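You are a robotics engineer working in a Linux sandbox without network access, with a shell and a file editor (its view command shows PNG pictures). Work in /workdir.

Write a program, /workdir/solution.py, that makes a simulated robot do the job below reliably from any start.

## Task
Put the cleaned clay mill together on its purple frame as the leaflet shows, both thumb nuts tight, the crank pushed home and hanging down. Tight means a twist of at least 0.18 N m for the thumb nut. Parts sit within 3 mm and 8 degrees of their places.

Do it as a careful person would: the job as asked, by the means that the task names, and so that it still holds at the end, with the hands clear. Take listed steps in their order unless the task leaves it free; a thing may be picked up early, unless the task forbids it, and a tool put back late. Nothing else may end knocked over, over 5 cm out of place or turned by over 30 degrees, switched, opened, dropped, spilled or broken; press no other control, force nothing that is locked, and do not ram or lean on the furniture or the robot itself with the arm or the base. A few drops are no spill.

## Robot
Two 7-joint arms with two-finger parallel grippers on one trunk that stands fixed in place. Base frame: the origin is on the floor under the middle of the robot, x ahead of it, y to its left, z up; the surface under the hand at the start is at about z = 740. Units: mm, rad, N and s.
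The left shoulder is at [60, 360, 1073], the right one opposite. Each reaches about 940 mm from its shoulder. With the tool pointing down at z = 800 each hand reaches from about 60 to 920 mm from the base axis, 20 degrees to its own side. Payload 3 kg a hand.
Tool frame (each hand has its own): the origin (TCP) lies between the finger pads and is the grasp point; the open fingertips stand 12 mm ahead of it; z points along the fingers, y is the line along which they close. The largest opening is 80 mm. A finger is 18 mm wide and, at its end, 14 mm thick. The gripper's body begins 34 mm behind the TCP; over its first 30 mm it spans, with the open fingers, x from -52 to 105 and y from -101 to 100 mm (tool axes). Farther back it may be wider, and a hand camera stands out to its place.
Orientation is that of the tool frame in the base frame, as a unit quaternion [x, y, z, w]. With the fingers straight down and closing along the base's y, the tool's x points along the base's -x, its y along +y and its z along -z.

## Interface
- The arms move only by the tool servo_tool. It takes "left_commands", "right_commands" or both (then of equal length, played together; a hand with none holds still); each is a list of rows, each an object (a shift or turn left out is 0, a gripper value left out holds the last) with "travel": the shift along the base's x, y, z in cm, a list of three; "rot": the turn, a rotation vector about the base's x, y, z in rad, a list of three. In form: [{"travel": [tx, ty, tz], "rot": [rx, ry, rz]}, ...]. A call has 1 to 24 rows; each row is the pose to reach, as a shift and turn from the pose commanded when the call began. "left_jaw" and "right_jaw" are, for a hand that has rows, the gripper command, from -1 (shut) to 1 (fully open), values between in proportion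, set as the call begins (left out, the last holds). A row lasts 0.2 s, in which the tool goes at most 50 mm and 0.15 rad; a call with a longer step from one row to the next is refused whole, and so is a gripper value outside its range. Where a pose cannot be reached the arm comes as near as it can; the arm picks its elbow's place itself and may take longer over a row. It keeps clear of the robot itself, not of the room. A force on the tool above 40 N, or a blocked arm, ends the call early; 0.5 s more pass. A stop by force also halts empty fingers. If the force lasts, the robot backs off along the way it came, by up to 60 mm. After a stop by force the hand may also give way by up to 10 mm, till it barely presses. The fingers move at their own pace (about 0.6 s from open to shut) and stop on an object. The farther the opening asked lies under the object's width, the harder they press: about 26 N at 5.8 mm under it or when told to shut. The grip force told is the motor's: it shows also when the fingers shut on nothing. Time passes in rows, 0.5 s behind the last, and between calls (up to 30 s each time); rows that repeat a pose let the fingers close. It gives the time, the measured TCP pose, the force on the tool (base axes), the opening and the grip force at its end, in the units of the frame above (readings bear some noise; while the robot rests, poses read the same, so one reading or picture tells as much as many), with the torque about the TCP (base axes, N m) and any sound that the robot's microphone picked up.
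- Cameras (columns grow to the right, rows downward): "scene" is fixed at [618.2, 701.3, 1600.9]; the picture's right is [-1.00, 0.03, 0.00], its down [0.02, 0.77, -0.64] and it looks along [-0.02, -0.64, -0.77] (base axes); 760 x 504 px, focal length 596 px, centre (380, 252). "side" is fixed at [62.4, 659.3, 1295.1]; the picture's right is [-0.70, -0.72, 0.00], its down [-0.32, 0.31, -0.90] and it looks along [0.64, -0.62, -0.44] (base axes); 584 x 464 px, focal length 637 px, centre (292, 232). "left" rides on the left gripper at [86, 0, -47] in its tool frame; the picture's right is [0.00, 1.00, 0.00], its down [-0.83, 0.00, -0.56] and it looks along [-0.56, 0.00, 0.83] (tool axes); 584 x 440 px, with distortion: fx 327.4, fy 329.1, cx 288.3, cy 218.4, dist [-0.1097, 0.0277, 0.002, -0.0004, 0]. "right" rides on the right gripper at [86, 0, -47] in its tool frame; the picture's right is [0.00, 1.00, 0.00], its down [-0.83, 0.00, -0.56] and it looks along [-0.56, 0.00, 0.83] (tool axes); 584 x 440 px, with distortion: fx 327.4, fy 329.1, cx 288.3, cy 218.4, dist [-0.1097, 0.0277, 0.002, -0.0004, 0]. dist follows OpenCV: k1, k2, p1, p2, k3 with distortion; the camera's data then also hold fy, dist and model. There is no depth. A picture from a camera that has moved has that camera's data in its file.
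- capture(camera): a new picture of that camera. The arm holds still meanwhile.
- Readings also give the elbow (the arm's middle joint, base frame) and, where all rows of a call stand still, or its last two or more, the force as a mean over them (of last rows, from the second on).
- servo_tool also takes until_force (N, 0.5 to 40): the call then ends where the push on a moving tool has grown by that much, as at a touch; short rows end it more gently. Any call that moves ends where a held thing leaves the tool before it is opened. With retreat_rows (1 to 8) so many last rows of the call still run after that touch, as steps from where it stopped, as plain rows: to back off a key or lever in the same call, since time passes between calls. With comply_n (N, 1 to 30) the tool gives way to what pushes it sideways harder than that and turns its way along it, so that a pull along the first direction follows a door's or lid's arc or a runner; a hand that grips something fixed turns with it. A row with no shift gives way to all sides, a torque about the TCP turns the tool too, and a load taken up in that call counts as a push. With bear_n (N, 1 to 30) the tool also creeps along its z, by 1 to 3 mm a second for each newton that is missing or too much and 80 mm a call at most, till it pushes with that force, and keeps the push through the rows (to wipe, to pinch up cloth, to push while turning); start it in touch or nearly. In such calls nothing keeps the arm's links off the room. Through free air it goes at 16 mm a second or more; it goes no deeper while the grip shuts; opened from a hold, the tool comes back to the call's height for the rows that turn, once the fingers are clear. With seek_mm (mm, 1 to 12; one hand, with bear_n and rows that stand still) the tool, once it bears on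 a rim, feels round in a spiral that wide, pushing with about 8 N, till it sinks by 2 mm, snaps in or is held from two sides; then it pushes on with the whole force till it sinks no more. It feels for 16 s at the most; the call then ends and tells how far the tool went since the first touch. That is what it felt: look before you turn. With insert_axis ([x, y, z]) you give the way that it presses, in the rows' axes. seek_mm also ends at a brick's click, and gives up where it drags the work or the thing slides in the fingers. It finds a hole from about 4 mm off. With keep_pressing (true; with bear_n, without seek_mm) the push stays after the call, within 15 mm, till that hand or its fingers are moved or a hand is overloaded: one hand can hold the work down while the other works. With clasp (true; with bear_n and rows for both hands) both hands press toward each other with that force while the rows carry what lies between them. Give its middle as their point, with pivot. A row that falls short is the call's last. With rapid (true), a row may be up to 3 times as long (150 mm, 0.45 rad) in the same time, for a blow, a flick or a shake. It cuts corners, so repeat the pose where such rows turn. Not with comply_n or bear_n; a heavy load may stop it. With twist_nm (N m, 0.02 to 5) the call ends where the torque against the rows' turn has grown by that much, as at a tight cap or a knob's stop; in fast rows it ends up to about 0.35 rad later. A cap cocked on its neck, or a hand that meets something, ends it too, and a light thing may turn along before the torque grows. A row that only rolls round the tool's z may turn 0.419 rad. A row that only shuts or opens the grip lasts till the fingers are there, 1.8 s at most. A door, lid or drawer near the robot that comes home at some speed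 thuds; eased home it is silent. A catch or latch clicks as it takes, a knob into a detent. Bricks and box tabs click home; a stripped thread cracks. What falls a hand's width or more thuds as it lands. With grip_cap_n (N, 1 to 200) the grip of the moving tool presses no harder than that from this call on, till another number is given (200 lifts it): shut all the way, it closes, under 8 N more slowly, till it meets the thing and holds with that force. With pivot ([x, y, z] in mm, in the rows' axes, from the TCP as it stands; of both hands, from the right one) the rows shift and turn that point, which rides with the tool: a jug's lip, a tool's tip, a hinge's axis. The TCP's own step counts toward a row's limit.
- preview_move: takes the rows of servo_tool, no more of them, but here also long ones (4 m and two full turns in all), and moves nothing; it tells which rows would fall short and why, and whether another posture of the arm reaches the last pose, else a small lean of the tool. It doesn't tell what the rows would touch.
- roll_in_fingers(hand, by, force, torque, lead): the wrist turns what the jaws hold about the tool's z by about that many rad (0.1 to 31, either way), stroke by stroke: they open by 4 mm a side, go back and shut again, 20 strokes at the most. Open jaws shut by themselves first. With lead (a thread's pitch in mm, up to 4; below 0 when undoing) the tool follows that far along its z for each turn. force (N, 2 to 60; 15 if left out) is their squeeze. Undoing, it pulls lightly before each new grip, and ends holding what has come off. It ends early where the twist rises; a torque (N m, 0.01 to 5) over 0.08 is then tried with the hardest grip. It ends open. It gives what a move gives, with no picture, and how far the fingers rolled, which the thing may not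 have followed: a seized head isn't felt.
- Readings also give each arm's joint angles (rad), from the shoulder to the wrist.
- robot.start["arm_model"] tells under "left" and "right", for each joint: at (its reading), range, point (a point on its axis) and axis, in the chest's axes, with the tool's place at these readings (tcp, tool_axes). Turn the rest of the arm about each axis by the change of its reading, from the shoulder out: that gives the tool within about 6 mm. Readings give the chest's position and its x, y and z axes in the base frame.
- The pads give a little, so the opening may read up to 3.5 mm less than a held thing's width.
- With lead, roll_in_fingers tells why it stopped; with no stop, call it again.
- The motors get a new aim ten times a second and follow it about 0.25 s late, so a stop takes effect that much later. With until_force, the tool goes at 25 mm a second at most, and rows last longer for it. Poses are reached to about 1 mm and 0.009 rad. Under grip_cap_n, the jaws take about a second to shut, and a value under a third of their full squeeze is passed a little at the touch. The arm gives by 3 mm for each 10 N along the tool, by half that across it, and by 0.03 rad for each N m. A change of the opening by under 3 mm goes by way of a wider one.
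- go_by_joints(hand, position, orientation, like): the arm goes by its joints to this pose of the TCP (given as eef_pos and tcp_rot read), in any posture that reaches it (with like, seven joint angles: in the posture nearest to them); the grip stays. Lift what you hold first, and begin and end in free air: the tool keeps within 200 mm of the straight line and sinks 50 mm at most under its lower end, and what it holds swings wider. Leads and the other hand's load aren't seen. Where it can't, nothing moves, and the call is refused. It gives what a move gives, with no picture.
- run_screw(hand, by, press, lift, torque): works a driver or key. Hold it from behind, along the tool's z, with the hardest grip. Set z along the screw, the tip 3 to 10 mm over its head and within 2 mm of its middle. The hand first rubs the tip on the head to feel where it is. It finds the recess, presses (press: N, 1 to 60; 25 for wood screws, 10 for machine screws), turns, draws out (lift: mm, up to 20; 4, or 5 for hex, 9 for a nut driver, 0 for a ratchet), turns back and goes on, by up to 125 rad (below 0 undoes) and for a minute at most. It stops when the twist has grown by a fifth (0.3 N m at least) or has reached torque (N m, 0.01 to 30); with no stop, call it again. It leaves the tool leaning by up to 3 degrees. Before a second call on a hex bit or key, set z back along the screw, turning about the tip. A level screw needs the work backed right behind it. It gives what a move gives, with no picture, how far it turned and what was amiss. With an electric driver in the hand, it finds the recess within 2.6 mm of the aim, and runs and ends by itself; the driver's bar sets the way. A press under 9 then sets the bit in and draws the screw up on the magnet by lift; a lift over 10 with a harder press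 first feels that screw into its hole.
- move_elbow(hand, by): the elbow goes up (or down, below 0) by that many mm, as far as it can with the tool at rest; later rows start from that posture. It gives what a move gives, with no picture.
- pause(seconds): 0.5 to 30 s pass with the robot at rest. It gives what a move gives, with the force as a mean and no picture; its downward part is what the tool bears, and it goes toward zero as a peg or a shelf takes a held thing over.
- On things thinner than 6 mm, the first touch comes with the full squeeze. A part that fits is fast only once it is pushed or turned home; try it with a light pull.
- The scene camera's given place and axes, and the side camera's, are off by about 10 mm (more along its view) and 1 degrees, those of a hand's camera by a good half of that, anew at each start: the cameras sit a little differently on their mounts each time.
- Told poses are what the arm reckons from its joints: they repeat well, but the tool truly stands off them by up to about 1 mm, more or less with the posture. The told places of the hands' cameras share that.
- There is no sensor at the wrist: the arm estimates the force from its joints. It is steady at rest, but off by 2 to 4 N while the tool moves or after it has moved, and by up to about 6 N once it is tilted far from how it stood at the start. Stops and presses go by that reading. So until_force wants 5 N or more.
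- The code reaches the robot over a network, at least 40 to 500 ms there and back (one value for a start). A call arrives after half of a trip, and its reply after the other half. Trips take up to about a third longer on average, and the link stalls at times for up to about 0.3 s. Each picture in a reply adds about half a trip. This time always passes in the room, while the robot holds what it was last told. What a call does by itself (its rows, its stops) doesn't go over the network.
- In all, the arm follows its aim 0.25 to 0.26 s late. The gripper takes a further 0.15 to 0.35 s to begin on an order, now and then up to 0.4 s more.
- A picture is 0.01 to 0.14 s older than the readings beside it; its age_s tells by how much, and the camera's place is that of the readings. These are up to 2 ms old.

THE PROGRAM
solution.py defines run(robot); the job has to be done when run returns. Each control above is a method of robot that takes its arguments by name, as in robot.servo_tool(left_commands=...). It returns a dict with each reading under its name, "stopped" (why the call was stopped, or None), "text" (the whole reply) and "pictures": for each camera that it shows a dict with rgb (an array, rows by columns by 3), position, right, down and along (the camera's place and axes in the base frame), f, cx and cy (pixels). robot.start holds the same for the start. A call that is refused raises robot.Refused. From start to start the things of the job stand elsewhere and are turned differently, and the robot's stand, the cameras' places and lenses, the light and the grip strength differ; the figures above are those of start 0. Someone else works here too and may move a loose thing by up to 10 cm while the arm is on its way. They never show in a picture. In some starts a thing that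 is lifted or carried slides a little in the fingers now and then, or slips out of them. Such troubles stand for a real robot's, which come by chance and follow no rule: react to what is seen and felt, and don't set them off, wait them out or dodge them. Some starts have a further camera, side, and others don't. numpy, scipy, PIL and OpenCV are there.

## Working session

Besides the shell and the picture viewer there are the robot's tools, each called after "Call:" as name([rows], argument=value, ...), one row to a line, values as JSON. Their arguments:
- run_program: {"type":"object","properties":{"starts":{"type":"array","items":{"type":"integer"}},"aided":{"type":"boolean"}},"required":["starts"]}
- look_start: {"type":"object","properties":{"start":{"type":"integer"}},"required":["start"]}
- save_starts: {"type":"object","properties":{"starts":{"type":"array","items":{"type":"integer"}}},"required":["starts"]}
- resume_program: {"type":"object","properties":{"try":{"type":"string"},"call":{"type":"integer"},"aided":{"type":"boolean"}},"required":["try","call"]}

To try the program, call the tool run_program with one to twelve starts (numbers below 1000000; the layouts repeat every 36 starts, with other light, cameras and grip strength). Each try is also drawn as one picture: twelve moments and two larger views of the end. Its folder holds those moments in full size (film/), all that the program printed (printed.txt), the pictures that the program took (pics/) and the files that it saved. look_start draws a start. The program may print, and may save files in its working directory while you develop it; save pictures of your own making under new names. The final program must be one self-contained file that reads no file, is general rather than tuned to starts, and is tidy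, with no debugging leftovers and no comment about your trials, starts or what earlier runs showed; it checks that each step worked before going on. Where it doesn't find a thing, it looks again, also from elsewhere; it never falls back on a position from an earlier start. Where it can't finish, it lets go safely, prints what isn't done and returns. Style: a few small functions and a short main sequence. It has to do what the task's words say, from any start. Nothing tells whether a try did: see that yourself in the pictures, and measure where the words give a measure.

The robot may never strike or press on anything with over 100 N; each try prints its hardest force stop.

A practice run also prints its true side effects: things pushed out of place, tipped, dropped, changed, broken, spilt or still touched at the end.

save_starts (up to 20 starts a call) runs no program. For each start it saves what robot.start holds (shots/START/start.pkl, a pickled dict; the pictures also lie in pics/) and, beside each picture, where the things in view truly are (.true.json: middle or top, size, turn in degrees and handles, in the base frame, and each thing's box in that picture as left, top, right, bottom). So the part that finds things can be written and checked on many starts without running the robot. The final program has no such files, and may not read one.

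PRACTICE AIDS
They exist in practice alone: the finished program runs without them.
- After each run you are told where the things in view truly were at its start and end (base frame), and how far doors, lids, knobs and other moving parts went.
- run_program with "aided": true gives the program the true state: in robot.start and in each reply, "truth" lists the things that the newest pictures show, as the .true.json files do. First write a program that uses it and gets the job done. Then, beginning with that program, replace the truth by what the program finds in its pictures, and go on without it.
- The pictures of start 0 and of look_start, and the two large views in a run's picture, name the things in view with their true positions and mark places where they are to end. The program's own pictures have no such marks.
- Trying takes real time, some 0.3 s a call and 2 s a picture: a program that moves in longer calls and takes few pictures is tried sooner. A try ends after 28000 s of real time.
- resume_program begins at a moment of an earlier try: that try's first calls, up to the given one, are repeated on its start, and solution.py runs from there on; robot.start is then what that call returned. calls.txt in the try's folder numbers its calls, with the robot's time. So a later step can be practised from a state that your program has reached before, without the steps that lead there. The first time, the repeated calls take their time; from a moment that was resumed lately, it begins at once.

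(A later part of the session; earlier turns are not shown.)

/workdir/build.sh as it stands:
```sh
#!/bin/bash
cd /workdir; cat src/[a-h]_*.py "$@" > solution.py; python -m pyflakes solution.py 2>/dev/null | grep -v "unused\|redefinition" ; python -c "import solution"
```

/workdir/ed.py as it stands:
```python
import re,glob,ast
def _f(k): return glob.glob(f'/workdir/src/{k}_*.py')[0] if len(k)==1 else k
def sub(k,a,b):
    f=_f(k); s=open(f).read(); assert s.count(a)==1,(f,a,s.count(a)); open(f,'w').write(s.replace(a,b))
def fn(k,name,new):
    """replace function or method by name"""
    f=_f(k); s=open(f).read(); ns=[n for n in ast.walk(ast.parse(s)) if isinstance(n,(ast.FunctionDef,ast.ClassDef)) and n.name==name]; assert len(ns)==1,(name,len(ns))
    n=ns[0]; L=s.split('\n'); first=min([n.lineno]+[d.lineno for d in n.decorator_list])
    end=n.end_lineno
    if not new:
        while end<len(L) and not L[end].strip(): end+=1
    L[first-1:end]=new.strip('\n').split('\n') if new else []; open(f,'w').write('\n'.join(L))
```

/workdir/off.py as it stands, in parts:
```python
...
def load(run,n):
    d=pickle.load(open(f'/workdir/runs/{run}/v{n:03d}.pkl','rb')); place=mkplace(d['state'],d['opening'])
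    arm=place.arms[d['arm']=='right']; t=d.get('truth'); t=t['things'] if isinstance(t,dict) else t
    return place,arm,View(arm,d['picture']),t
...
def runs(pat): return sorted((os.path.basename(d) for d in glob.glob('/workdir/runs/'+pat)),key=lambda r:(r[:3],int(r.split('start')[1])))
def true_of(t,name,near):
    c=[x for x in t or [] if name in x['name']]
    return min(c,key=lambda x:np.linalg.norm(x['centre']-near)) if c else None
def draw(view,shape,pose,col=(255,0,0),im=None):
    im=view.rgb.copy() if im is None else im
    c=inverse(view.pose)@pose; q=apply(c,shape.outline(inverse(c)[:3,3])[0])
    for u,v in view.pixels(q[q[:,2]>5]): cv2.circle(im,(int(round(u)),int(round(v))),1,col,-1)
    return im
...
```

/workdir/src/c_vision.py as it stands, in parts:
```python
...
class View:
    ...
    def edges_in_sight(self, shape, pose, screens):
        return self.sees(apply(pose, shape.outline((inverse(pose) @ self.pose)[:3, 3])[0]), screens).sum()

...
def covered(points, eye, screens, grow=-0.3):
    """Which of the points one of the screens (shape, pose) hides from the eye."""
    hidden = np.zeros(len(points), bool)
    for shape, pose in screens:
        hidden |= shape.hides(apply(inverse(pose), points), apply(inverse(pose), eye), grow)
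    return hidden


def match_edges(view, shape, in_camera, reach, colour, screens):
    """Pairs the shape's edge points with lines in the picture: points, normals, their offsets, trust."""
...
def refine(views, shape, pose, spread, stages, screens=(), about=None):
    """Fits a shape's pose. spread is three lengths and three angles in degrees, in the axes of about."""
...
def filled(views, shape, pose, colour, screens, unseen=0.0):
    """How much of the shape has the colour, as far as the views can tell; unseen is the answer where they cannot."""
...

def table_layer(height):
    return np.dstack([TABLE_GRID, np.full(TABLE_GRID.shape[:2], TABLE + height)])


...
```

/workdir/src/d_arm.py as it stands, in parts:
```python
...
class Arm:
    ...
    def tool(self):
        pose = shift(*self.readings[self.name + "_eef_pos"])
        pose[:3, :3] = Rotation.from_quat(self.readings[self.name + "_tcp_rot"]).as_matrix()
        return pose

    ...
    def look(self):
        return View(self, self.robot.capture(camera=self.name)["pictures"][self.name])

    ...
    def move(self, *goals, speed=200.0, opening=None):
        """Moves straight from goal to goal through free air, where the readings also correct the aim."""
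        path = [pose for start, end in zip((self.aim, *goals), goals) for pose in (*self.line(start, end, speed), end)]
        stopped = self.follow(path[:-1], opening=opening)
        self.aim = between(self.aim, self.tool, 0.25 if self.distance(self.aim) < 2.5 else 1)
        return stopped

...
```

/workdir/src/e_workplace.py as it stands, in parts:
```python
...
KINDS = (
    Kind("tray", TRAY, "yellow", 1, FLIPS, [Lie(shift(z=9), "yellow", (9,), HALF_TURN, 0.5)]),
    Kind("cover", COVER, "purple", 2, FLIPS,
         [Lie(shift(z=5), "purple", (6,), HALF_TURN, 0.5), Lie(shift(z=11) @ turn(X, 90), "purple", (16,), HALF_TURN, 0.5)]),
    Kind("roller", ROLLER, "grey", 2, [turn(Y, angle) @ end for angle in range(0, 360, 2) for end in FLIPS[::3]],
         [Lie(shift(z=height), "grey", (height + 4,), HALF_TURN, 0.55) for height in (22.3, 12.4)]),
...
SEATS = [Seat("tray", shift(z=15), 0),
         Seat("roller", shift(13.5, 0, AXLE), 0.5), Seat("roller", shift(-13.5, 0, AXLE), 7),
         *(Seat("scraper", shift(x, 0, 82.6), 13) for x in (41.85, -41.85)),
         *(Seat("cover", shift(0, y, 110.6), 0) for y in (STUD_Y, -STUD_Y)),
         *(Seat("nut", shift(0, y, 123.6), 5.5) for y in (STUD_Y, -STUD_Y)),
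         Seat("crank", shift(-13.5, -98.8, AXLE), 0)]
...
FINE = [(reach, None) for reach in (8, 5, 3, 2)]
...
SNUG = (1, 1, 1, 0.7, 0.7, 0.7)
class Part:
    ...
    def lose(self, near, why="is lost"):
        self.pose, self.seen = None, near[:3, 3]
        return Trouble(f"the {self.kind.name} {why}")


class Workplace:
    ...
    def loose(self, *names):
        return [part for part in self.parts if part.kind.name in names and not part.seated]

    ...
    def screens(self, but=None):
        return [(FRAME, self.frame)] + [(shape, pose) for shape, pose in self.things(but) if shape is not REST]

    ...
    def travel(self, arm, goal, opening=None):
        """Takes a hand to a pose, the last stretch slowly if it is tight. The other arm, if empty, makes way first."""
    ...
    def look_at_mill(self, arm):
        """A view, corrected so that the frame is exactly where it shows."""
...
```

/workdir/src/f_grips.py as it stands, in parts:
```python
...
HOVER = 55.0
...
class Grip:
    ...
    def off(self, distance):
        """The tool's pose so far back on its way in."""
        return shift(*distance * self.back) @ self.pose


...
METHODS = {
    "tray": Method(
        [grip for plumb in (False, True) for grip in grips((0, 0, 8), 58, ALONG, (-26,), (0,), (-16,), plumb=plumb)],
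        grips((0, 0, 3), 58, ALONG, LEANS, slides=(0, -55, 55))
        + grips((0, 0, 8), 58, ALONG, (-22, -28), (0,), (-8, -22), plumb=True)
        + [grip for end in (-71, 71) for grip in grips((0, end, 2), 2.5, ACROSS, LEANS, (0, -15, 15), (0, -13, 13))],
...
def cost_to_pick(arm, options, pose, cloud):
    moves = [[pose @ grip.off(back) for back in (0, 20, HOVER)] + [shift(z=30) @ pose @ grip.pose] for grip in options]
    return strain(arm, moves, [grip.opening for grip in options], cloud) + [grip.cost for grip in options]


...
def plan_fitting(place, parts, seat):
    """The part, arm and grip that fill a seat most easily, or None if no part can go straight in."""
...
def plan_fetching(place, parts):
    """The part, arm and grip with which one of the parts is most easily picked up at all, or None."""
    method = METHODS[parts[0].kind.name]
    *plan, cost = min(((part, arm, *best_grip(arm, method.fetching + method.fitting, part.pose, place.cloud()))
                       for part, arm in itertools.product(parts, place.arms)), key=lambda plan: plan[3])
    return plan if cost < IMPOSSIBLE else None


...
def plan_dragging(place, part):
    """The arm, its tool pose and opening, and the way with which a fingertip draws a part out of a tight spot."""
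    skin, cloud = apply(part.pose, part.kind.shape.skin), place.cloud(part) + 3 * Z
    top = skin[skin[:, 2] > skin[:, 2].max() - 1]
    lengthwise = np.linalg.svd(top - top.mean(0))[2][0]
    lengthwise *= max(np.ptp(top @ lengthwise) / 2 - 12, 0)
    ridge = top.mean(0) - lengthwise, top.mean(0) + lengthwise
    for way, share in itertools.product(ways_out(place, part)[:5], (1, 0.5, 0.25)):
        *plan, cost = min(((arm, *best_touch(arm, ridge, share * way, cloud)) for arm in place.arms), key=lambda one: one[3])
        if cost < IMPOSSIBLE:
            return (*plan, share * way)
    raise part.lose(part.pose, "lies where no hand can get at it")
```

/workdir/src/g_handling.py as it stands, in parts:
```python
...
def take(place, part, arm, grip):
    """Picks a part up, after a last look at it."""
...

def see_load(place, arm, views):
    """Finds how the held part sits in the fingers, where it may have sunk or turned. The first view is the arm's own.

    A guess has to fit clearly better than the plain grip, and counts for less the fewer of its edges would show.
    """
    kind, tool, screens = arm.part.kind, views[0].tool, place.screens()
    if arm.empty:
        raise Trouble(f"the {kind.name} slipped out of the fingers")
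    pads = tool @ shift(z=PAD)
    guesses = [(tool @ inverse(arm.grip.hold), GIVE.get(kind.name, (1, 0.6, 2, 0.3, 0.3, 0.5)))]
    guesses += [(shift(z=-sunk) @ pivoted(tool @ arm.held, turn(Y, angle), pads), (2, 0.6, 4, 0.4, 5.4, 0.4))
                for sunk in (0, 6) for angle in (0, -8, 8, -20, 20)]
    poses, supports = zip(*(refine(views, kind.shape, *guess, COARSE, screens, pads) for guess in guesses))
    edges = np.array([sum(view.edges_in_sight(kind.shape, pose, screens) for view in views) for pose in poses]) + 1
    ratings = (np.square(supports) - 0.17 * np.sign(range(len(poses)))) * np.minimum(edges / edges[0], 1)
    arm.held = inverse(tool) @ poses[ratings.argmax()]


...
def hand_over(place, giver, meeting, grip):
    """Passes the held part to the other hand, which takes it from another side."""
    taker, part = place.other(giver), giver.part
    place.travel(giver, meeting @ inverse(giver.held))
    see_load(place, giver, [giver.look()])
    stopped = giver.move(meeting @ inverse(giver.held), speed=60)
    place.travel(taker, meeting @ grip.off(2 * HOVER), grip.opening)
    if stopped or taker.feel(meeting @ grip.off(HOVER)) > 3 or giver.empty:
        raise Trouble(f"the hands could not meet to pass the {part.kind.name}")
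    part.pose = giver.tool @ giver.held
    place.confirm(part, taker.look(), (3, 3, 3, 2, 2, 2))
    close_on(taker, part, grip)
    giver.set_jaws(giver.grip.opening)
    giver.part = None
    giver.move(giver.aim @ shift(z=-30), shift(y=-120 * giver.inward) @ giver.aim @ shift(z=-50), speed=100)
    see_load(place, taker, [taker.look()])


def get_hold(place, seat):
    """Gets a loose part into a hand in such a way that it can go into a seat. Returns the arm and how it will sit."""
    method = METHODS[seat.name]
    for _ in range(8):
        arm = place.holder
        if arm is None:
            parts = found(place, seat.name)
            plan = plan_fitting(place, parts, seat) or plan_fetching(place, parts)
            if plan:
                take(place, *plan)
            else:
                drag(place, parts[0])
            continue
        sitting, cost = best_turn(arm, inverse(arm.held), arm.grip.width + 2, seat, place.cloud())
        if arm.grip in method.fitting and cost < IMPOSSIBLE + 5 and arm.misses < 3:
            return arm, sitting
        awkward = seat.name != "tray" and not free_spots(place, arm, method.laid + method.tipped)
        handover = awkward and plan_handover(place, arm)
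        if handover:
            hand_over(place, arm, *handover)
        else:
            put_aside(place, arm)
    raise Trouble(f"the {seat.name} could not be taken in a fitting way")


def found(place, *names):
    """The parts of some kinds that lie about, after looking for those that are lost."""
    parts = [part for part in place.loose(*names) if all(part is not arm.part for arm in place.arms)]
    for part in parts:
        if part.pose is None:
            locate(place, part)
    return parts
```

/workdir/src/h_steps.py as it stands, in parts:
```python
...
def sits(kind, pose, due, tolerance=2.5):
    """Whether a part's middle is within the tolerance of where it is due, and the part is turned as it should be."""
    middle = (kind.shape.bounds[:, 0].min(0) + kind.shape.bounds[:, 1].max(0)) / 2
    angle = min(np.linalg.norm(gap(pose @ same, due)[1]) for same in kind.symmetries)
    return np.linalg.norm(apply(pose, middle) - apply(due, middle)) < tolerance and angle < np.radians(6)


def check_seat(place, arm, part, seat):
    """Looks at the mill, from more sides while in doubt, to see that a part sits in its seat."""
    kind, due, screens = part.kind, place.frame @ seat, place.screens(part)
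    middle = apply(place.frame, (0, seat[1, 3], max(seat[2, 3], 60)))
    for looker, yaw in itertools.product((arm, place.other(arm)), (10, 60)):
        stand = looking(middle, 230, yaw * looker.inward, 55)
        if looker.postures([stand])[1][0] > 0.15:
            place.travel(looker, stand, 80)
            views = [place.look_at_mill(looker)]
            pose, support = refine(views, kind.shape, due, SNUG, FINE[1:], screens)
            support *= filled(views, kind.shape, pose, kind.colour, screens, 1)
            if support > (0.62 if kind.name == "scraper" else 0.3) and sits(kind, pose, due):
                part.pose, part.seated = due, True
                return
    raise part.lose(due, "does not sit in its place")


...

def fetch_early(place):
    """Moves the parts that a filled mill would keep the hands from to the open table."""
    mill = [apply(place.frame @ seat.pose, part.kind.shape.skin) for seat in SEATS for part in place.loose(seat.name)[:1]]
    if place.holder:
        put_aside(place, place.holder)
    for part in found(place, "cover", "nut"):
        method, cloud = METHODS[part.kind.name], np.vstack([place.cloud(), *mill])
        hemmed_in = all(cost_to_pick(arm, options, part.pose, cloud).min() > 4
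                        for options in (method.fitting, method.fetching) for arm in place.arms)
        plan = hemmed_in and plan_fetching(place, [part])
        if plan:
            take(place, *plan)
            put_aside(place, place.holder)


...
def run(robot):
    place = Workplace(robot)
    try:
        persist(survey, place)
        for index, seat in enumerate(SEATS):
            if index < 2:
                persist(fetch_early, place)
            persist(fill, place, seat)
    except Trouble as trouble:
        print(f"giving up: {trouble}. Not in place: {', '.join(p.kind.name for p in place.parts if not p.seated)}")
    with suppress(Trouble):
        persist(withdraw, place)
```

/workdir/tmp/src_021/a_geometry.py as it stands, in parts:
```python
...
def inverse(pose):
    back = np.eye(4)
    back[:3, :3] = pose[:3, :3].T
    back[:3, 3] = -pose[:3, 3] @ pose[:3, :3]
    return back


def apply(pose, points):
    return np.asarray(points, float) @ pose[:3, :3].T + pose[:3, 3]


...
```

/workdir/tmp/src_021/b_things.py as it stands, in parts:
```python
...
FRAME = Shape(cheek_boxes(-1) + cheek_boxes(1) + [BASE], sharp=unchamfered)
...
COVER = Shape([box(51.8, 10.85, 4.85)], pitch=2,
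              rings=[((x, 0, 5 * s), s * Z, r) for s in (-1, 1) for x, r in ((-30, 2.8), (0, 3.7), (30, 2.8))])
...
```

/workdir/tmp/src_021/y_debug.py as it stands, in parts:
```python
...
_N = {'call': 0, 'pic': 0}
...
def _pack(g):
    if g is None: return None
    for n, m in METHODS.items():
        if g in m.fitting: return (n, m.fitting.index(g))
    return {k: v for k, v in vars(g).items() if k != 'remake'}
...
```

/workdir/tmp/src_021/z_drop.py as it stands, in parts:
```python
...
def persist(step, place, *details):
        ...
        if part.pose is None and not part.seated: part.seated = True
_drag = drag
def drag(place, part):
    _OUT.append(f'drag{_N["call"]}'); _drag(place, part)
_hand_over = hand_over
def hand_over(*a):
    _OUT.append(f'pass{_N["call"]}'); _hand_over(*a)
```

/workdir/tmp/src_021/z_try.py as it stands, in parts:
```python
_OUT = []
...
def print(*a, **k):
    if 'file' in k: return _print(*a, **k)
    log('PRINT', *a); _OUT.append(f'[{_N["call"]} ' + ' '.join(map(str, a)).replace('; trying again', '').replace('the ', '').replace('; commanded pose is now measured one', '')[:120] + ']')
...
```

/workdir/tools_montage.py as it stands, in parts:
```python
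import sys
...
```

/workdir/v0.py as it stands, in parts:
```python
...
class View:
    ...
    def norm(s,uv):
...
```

```bash
cd /workdir && cat tmp/loads.py; cat tmp/loads3.py; cat > tmp/x.py <<'E'
from off import *
ims=[]
for n in (221,223,228,234,240,252):
    place,arm,v,t=load('022_start150',n)
    h=place.holder
    im=draw(v,COVER,(h.aim@h.held) if h else place.frame@SEATS[6].pose)
    ims.append(im)
cv2.imwrite('tmp/a.png',np.vstack([np.hstack(ims[:3]),np.hstack(ims[3:])])[...,::-1])
E
python - < tmp/x.py
```

```text
from off import *
import re,sys,importlib.util
from multiprocessing import Pool
def one(run):
    L=open(f'runs/{run}/log.txt').read(); out=[]; fr=set(map(int,re.findall(r'v(\d+) FRAME',L)))
    for n in map(int,re.findall(r'v(\d+) TRUE',L)):
        pl,arm,v,t=load(run,n); kind=arm.part.kind; views=[v]
        if np.linalg.norm(arm.bias)>2: continue
        if n in fr: arm.look=lambda:v; pl.look_at_mill(arm)
        if kind.name=='scraper' and n+1 in fr:
            p2,a2,w,_=load(run,n+1); a2.look=lambda:w; p2.look_at_mill(a2); views.append(w)
        x=true_of(t,kind.name,v.tool[:3,3]); fits=[]; r0=S_.refine
        def rec(*a,**k): fits.append(r0(*a,**k)); return fits[-1]
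        S_.refine=rec
        try: see_load(pl,arm,views)
        except Trouble: continue
        finally: S_.refine=r0
        sc=pl.screens(); mid=(kind.shape.bounds[:,0].min(0)+kind.shape.bounds[:,1].max(0))/2
        out.append(dict(run=run,n=n,kind=kind.name,true=x,poses=[p for p,_ in fits],sup=[s for _,s in fits],edges=[sum(w.edges_in_sight(kind.shape,p,sc) for w in views) for p,_ in fits],mid=mid))
    return out
with Pool(2) as P: R=sum(P.map(one,runs('01[6-9]*')+runs('02*'),1),[])
pickle.dump(R,open('tmp/loads.pkl','wb')); print(len(R))
from off import *
R=pickle.load(open('tmp/loads.pkl','rb'))
SH={k.name:k.shape for k in KINDS}
def err(r,p):
    z=apply(p,np.array(list(itertools.product(*np.array([SH[r['kind']].bounds[:,0].min(0),SH[r['kind']].bounds[:,1].max(0)]).T))))[:,2]
    z2=apply(p,np.vstack(SH[r['kind']].solids))[:,2]
    f=np.array(r['true']['foot_top_z'])
    return max(np.linalg.norm(apply(p,r['mid'])-r['true']['centre']),min(abs(f-(z.min(),z.max())).max(),abs(f-(z2.min(),z2.max())).max()))
for r in R: r['err']=np.array([err(r,p) for p in r['poses']]); r['sup']=np.array(r['sup']); r['e']=np.array(r['edges'])+1.
m=np.r_[0,np.ones(10)]
R=[r for r in R if r['err'].min()<3.5]
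for p in (1,2,3):
  for mg in (.04,.08,.12,.17,.22):
    f=lambda r:(r['sup']**p-mg*m)*np.minimum(r['e']/r['e'][0],1)
    print(p,mg,*(f"{k[:3]} {sum(1 for i in b if i==0)}+{sum(1 for i in b if i)}" for k in SH for b in [[np.argmax(f(r)) for r in R if r['kind']==k and r['err'][np.argmax(f(r))]>r['err'].min()+1.5]]))
f=lambda r:(r['sup']**2-.17*m)*np.minimum(r['e']/r['e'][0],1)
for r in R:
    i=np.argmax(f(r)); j=r['err'].argmin()
    if r['err'][i]>r['err'][j]+1.5 and i: print('   ',r['kind'],r['run'],r['n'],i,'e%.1f s%.2f n%d'%(r['err'][i],r['sup'][i],r['e'][i]),'best',j,'e%.1f s%.2f n%d'%(r['err'][j],r['sup'][j],r['e'][j]),'nom e%.1f s%.2f n%d'%(r['err'][0],r['sup'][0],r['e'][0]))
```

View /workdir/tmp/a.png

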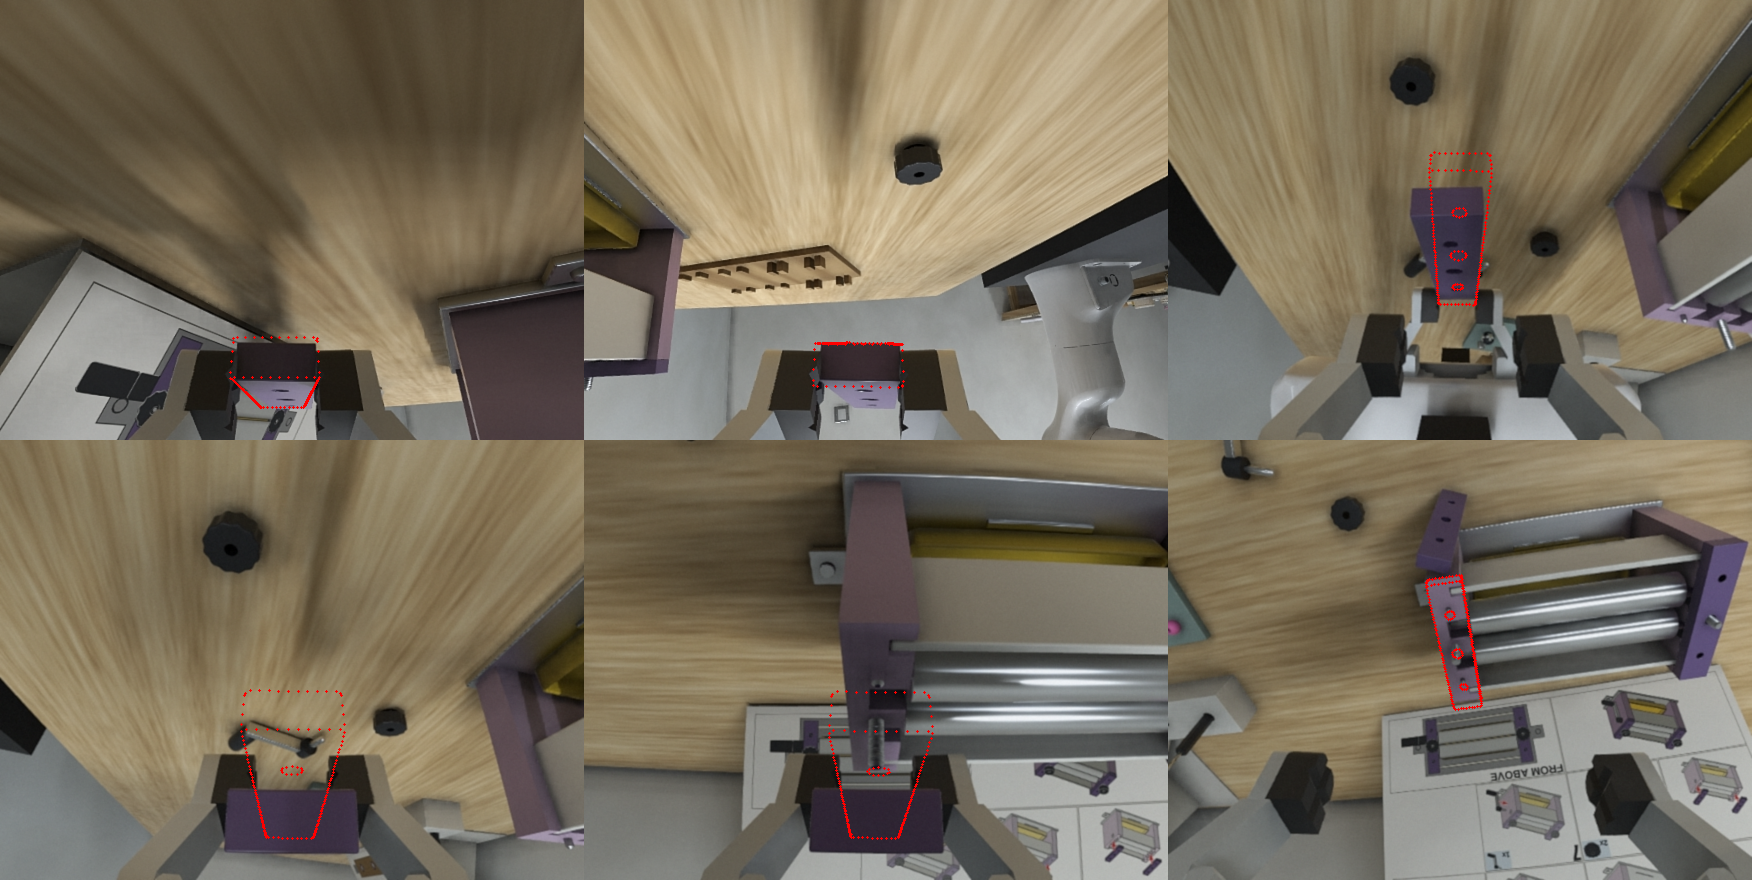

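```bash
cd /workdir && cat > tmp/seat2.py <<'E'
from off import *
import re
from multiprocessing import Pool
def through(pl,v,shape,pose,sc):
    points,_,_,trust=match_edges(v,FRAME,inverse(v.pose)@pl.frame,2,None,sc)
    b=covered(apply(pl.frame,points),v.pose[:3,3],[(shape,pose)],-1.8)
    return trust[b].sum()/(b.sum()+5),b.sum()
def one(run):
    L=open(f'runs/{run}/log.txt').read(); out=[]
    calls={int(k):int(n) for k,n in re.findall(r'===== (\d+) call (\d+)',L)}
    for k in range(1,11):
        if k not in calls or not os.path.exists(f'runs/{run}/v{calls[k]:03d}.pkl'): continue
        pl,arm,v,t=load(run,calls[k]); arm.look=lambda:v; v=pl.look_at_mill(arm)
        for j,seat in enumerate(SEATS):
            if j!=k-1 and (j,k) not in ((1,1),(2,2),(3,3),(4,4),(5,5),(6,5),(6,6),(7,6),(8,7),(9,9)): continue
            kind=[x for x in KINDS if x.name==seat.name][0]; due=pl.frame@seat.pose
            part=min((p for p in pl.parts if p.kind is kind and p.pose is not None),key=lambda p:np.linalg.norm(p.pose[:3,3]-due[:3,3]),default=None) if j==k-1 else None
            sc=pl.screens(part)
            pose,s=refine([v],kind.shape,due,SNUG,FINE[1:],sc)
            out.append((j,j==k-1,s,filled([v],kind.shape,pose,kind.colour,sc,1),sits(kind,pose,due),run,*through(pl,v,kind.shape,pose,sc)))
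    return out
with Pool(2) as P: R=sum(P.map(one,runs('019*')+runs('02[012]*')),[])
for j,seat in enumerate(SEATS):
    for pos in (True,False):
        r=[x for x in R if x[0]==j and x[1]==pos]
        if not r: continue
        r.sort(key=lambda x:(x[2]*x[3]-x[6])*(1 if pos else -1))
        print(j,seat.name,'in ' if pos else 'out',len(r),' '.join('%.2f-%.2f%s(%s)'%(x[2]*x[3],x[6],'' if x[4] else 'x',x[5][1:3]+':'+x[5][9:]) for x in r[:4]),'med %.2f/%.2f %.2f n%d'%tuple(np.median([(*x[2:4],*x[6:]) for x in r],0)))
E
time python - < tmp/seat2.py
```

```text
0 tray in  35 0.76-0.00(19:8) 0.77-0.00(22:137) 0.77-0.00(21:140) 0.79-0.00(20:118) med 0.89/0.99 0.00 n0
1 roller in  35 0.50-0.18(20:132) 0.43-0.10(19:5) 0.43-0.07(22:137) 0.45-0.10(21:134) med 0.69/0.91 0.07 n59
1 roller out 35 0.02-0.69(21:140) 0.03-0.74(22:137) 0.03-0.76(21:137) 0.03-0.78(19:5) med 0.33/0.09 0.89 n61
2 roller in  33 0.57-0.04(22:146) 0.62-0.07(22:123) 0.66-0.09(22:148) 0.66-0.09(20:142) med 0.87/0.77 0.04 n16
2 roller out 35 0.05-0.41(22:137) 0.04-0.40(21:137) 0.02-0.44(19:5) 0.06-0.49(20:132) med 0.23/0.15 0.57 n14
3 scraper in  35 0.23-0.53(21:123) 0.70-0.17(22:150) 0.81-0.17(20:129) 0.90-0.24(22:145) med 0.98/1.00 0.18 n36
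3 scraper out 33 0.41-0.65(19:5) 0.46-0.81(20:121) 0.44-0.84(22:149) 0.35-0.88(21:140) med 0.53/0.10 0.83 n38
4 scraper in  35 0.97-0.40(19:67) 0.99-0.37(21:132) 1.00-0.36(19:8) 0.99-0.33(20:132) med 0.99/1.00 0.22 n26
4 scraper out 35 0.21-0.83x(22:146) 0.21-0.84(22:137) 0.18-0.83x(21:137) 0.14-0.84x(22:151) med 0.37/0.17 0.84 n26
5 cover in  34 0.70-0.13(19:8) 0.67-0.08(22:123) 0.72-0.10(21:140) 0.71-0.10(21:137) med 0.84/1.00 0.11 n54
5 cover out 35 0.50-0.80x(20:128) 0.13-0.77(20:129) 0.13-0.77(21:137) 0.09-0.82(22:137) med 0.28/0.00 0.82 n69
6 cover in  34 0.65-0.82(22:150) 0.71-0.14(21:142) 0.70-0.12(19:5) 0.76-0.11(21:123) med 0.89/1.00 0.13 n54
6 cover out 69 0.90-0.00(19:42) 0.00-0.67(19:5) 0.00-0.72(21:123) 0.00-0.74(22:123) med 0.28/0.00 0.87 n69
7 nut in  33 0.69-0.37(19:42) 0.44-0.00(22:137) 0.51-0.07(19:5) 0.66-0.12(21:134) med 0.75/0.91 0.00 n0
7 nut out 34 0.09-0.00(22:145) 0.07-0.00(19:2) 0.07-0.00(20:130) 0.07-0.00(22:148) med 0.29/0.16 0.00 n0
8 nut in  32 0.01-0.59(19:8) 0.03-0.00(19:67) 0.60-0.00(21:140) 0.79-0.14(21:134) med 0.86/0.91 0.00 n0
8 nut out 34 0.07-0.00(22:150) 0.05-0.00(20:129) 0.04-0.00(20:118) 0.04-0.00(22:145) med 0.30/0.09 0.00 n0
9 crank in  26 0.50-0.00(22:123) 0.54-0.00(21:138) 0.55-0.00(20:125) 0.55-0.00(19:5) med 0.80/0.82 0.00 n0
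9 crank out 32 0.76-0.00(19:67) 0.49-0.00(19:42) 0.26-0.00(19:8) 0.02-0.00(22:147) med 0.30/0.01 0.00 n0
real	0m48.757s
user	1m27.563s
sys	0m0.711s
```

```bash
cd /workdir && cat > tmp/e.py <<'E'
from ed import *
sub('c','''def table_layer(height):''','''def shows_through(view, shape, pose, frame, screens):
    """How much still shows of the frame's edges that a shape at that pose would hide."""
    points, _, _, trust = match_edges(view, FRAME, inverse(view.pose) @ frame, 2, None, screens)
    behind = covered(apply(frame, points), view.pose[:3, 3], [(shape, pose)], -1.8)
    return trust[behind].sum() / (behind.sum() + 5)


def table_layer(height):''')
sub('h','''            if support > (0.62 if kind.name == "scraper" else 0.3) and sits(kind, pose, due):''',
'''            if support > 0.22 + shows_through(views[0], kind.shape, pose, place.frame, screens) and sits(kind, pose, due):''')
E
python - < tmp/e.py && ./build.sh && cat > tmp/x.py <<'E'
from off import *
for n in (221,223,234,238,240):
    place,arm,v,t=load('022_start150',n)
    fits=[]; r0=S_.refine
    def rec(*a,**k): fits.append(r0(*a,**k)); return fits[-1]
    S_.refine=rec
    see_load(place,arm,[v]); S_.refine=r0
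    x=true_of(t,'cover',v.tool[:3,3]); print(n,x['centre'],(v.tool@arm.held)[:3,3])
    sc=place.screens()
    print('   ',*('%.0f:%.2f/%d/%.2f'%(np.linalg.norm(p[:3,3]-x['centre']),s,v.edges_in_sight(COVER,p,sc),filled([v],COVER,p,'purple',sc,1)) for p,s in fits))
E
python - < tmp/x.py
```

```text
221 [825.0, -130.0, 775.0] [ 822.7 -139.6  764.7]
    6:0.42/74/0.83 5:0.50/95/0.83 8:0.49/98/1.00 9:0.91/96/0.83 20:0.58/35/1.00 14:0.92/106/0.53 8:0.22/92/0.58 6:0.23/120/0.05 13:0.23/118/0.07 13:0.32/75/0.00 22:0.16/131/0.02
223 [518.0, -44.0, 862.0] [519.9 -50.2 849.9]
    6:0.32/89/0.90 14:0.94/106/0.98 3:0.49/94/0.98 14:0.94/106/0.98 6:0.34/95/0.53 31:0.26/127/0.11 19:0.00/26/0.39 13:0.20/120/0.74 29:0.48/138/0.01 8:0.28/108/0.81 36:0.23/140/0.10
234 [520.0, -44.0, 861.0] [518.2 -46.7 844.2]
    12:0.06/105/0.61 9:0.17/106/0.67 11:0.13/124/0.63 15:0.04/82/0.44 11:0.11/142/0.49 17:0.51/19/0.03 16:0.10/128/0.46 15:0.14/146/0.53 21:0.22/99/0.04 11:0.11/131/0.42 18:0.33/77/0.07
238 [698.0, -88.0, 903.0] [707.1 -88.1 894. ]
    13:0.19/108/1.00 18:0.42/21/1.00 17:0.44/72/1.00 15:0.41/72/1.00 11:0.20/105/1.00 23:0.25/97/1.00 23:0.19/85/1.00 21:0.35/88/1.00 27:0.28/44/1.00 17:0.16/127/1.00 30:0.27/115/1.00
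240 [700.0, -88.0, 884.0] [699.  -88.9 862.5]
    12:0.08/106/0.83 15:0.12/103/0.83 9:0.15/137/0.50 15:0.09/80/1.00 8:0.14/117/0.58 19:0.51/19/1.00 19:0.14/128/0.42 18:0.11/148/0.08 21:0.29/94/0.67 14:0.13/133/0.08 21:0.61/82/1.00
```

```bash
cd /workdir && cat > tmp/e.py <<'E'
from ed import *
sub('g','''    see_load(place, giver, [giver.look()])
    stopped = giver.move(meeting @ inverse(giver.held), speed=60)
    place.travel(taker, meeting @ grip.off(2 * HOVER), grip.opening)
''','''    place.travel(taker, meeting @ grip.off(2 * HOVER), grip.opening)
    see_load(place, giver, [giver.look(), taker.look()])
    stopped = giver.move(meeting @ inverse(giver.held), speed=60)
''')
sub('f','''    raise part.lose(part.pose, "lies where no hand can get at it")''','''    return None''')
sub('f','''draws a part out of a tight spot."""''','''draws a part out of a tight spot, or None."""''')
sub('g','''def drag(place, part):
    """Slides a part towards the open, under a fingertip."""
    arm, touch, opening, way = plan_dragging(place, part)
''','''def drag(place, part, arm, touch, opening, way):
    """Slides a part towards the open, under a fingertip."""
''')
sub('g','''def see_load(''','''def get_at(place, parts):
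    """Picks one of the parts up anyhow, or else drags it towards the open; returns whether either could be done."""
    plan = plan_fetching(place, parts)
    if plan:
        take(place, *plan)
        return True
    for part in parts:
        plan = plan_dragging(place, part)
        if plan:
            drag(place, part, *plan)
            return True
    return False


def see_load(''')
sub('g','''            plan = plan_fitting(place, parts, seat) or plan_fetching(place, parts)
            if plan:
                take(place, *plan)
            else:
                drag(place, parts[0])
''','''            plan = plan_fitting(place, parts, seat)
            if plan:
                take(place, *plan)
            elif not get_at(place, parts):
                raise parts[0].lose(parts[0].pose, "lies where no hand can get at it")
''')
fn('h','fetch_early','''
def hemmed_in(place, part):
    """Whether the filled mill would keep the hands from a part."""
    mill = [apply(place.frame @ seat.pose, one.kind.shape.skin) for seat in SEATS for one in place.loose(seat.name)[:1]]
    method, cloud = METHODS[part.kind.name], np.vstack([place.cloud(), *mill])
    return all(cost_to_pick(arm, options, part.pose, cloud).min() > 4
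               for options in (method.fitting, method.fetching) for arm in place.arms)


def fetch_early(place):
    """Moves hemmed-in parts to the open table. Dragging waits till the tray is out of the way."""
    if place.holder:
        put_aside(place, place.holder)
    for part in place.loose("cover", "nut"):
        for _ in range(5):
            found(place, part.kind.name)
            due = hemmed_in(place, part) and (not place.loose("tray") or plan_fetching(place, [part]))
            if not (due and get_at(place, [part])):
                break
            if place.holder:
                put_aside(place, place.holder)
''')
sub('h','''            if index < 2:
                persist(fetch_early, place)
''','''            if index < 2:
                with suppress(Trouble):
                    persist(fetch_early, place)
''')
sub('/workdir/src/z_drop.py','''_drag = drag
def drag(place, part):
    _OUT.append(f'drag{_N["call"]}'); _drag(place, part)
_hand_over = hand_over
def hand_over(*a):
    _OUT.append(f'pass{_N["call"]}'); _hand_over(*a)
''','')
open('/workdir/src/z_try.py','a').write('''_drag = drag
def drag(*a):
    _OUT.append(f'drag{_N["call"]}'); _drag(*a)
_hand_over = hand_over
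def hand_over(*a):
    _OUT.append(f'pass{_N["call"]}'); _hand_over(*a)
_put_aside = put_aside
def put_aside(*a):
    _OUT.append(f'aside{_N["call"]}'); _put_aside(*a)
''')
E
python - < tmp/e.py && ./build.sh && ./build.sh src/y_debug.py src/z_try.py; for i in 6 7 31 0 19 28 33 35 9 12; do echo -n "$((180+i)) "; done
```

```text
186 187 211 180 199 208 213 215 189 192 
```

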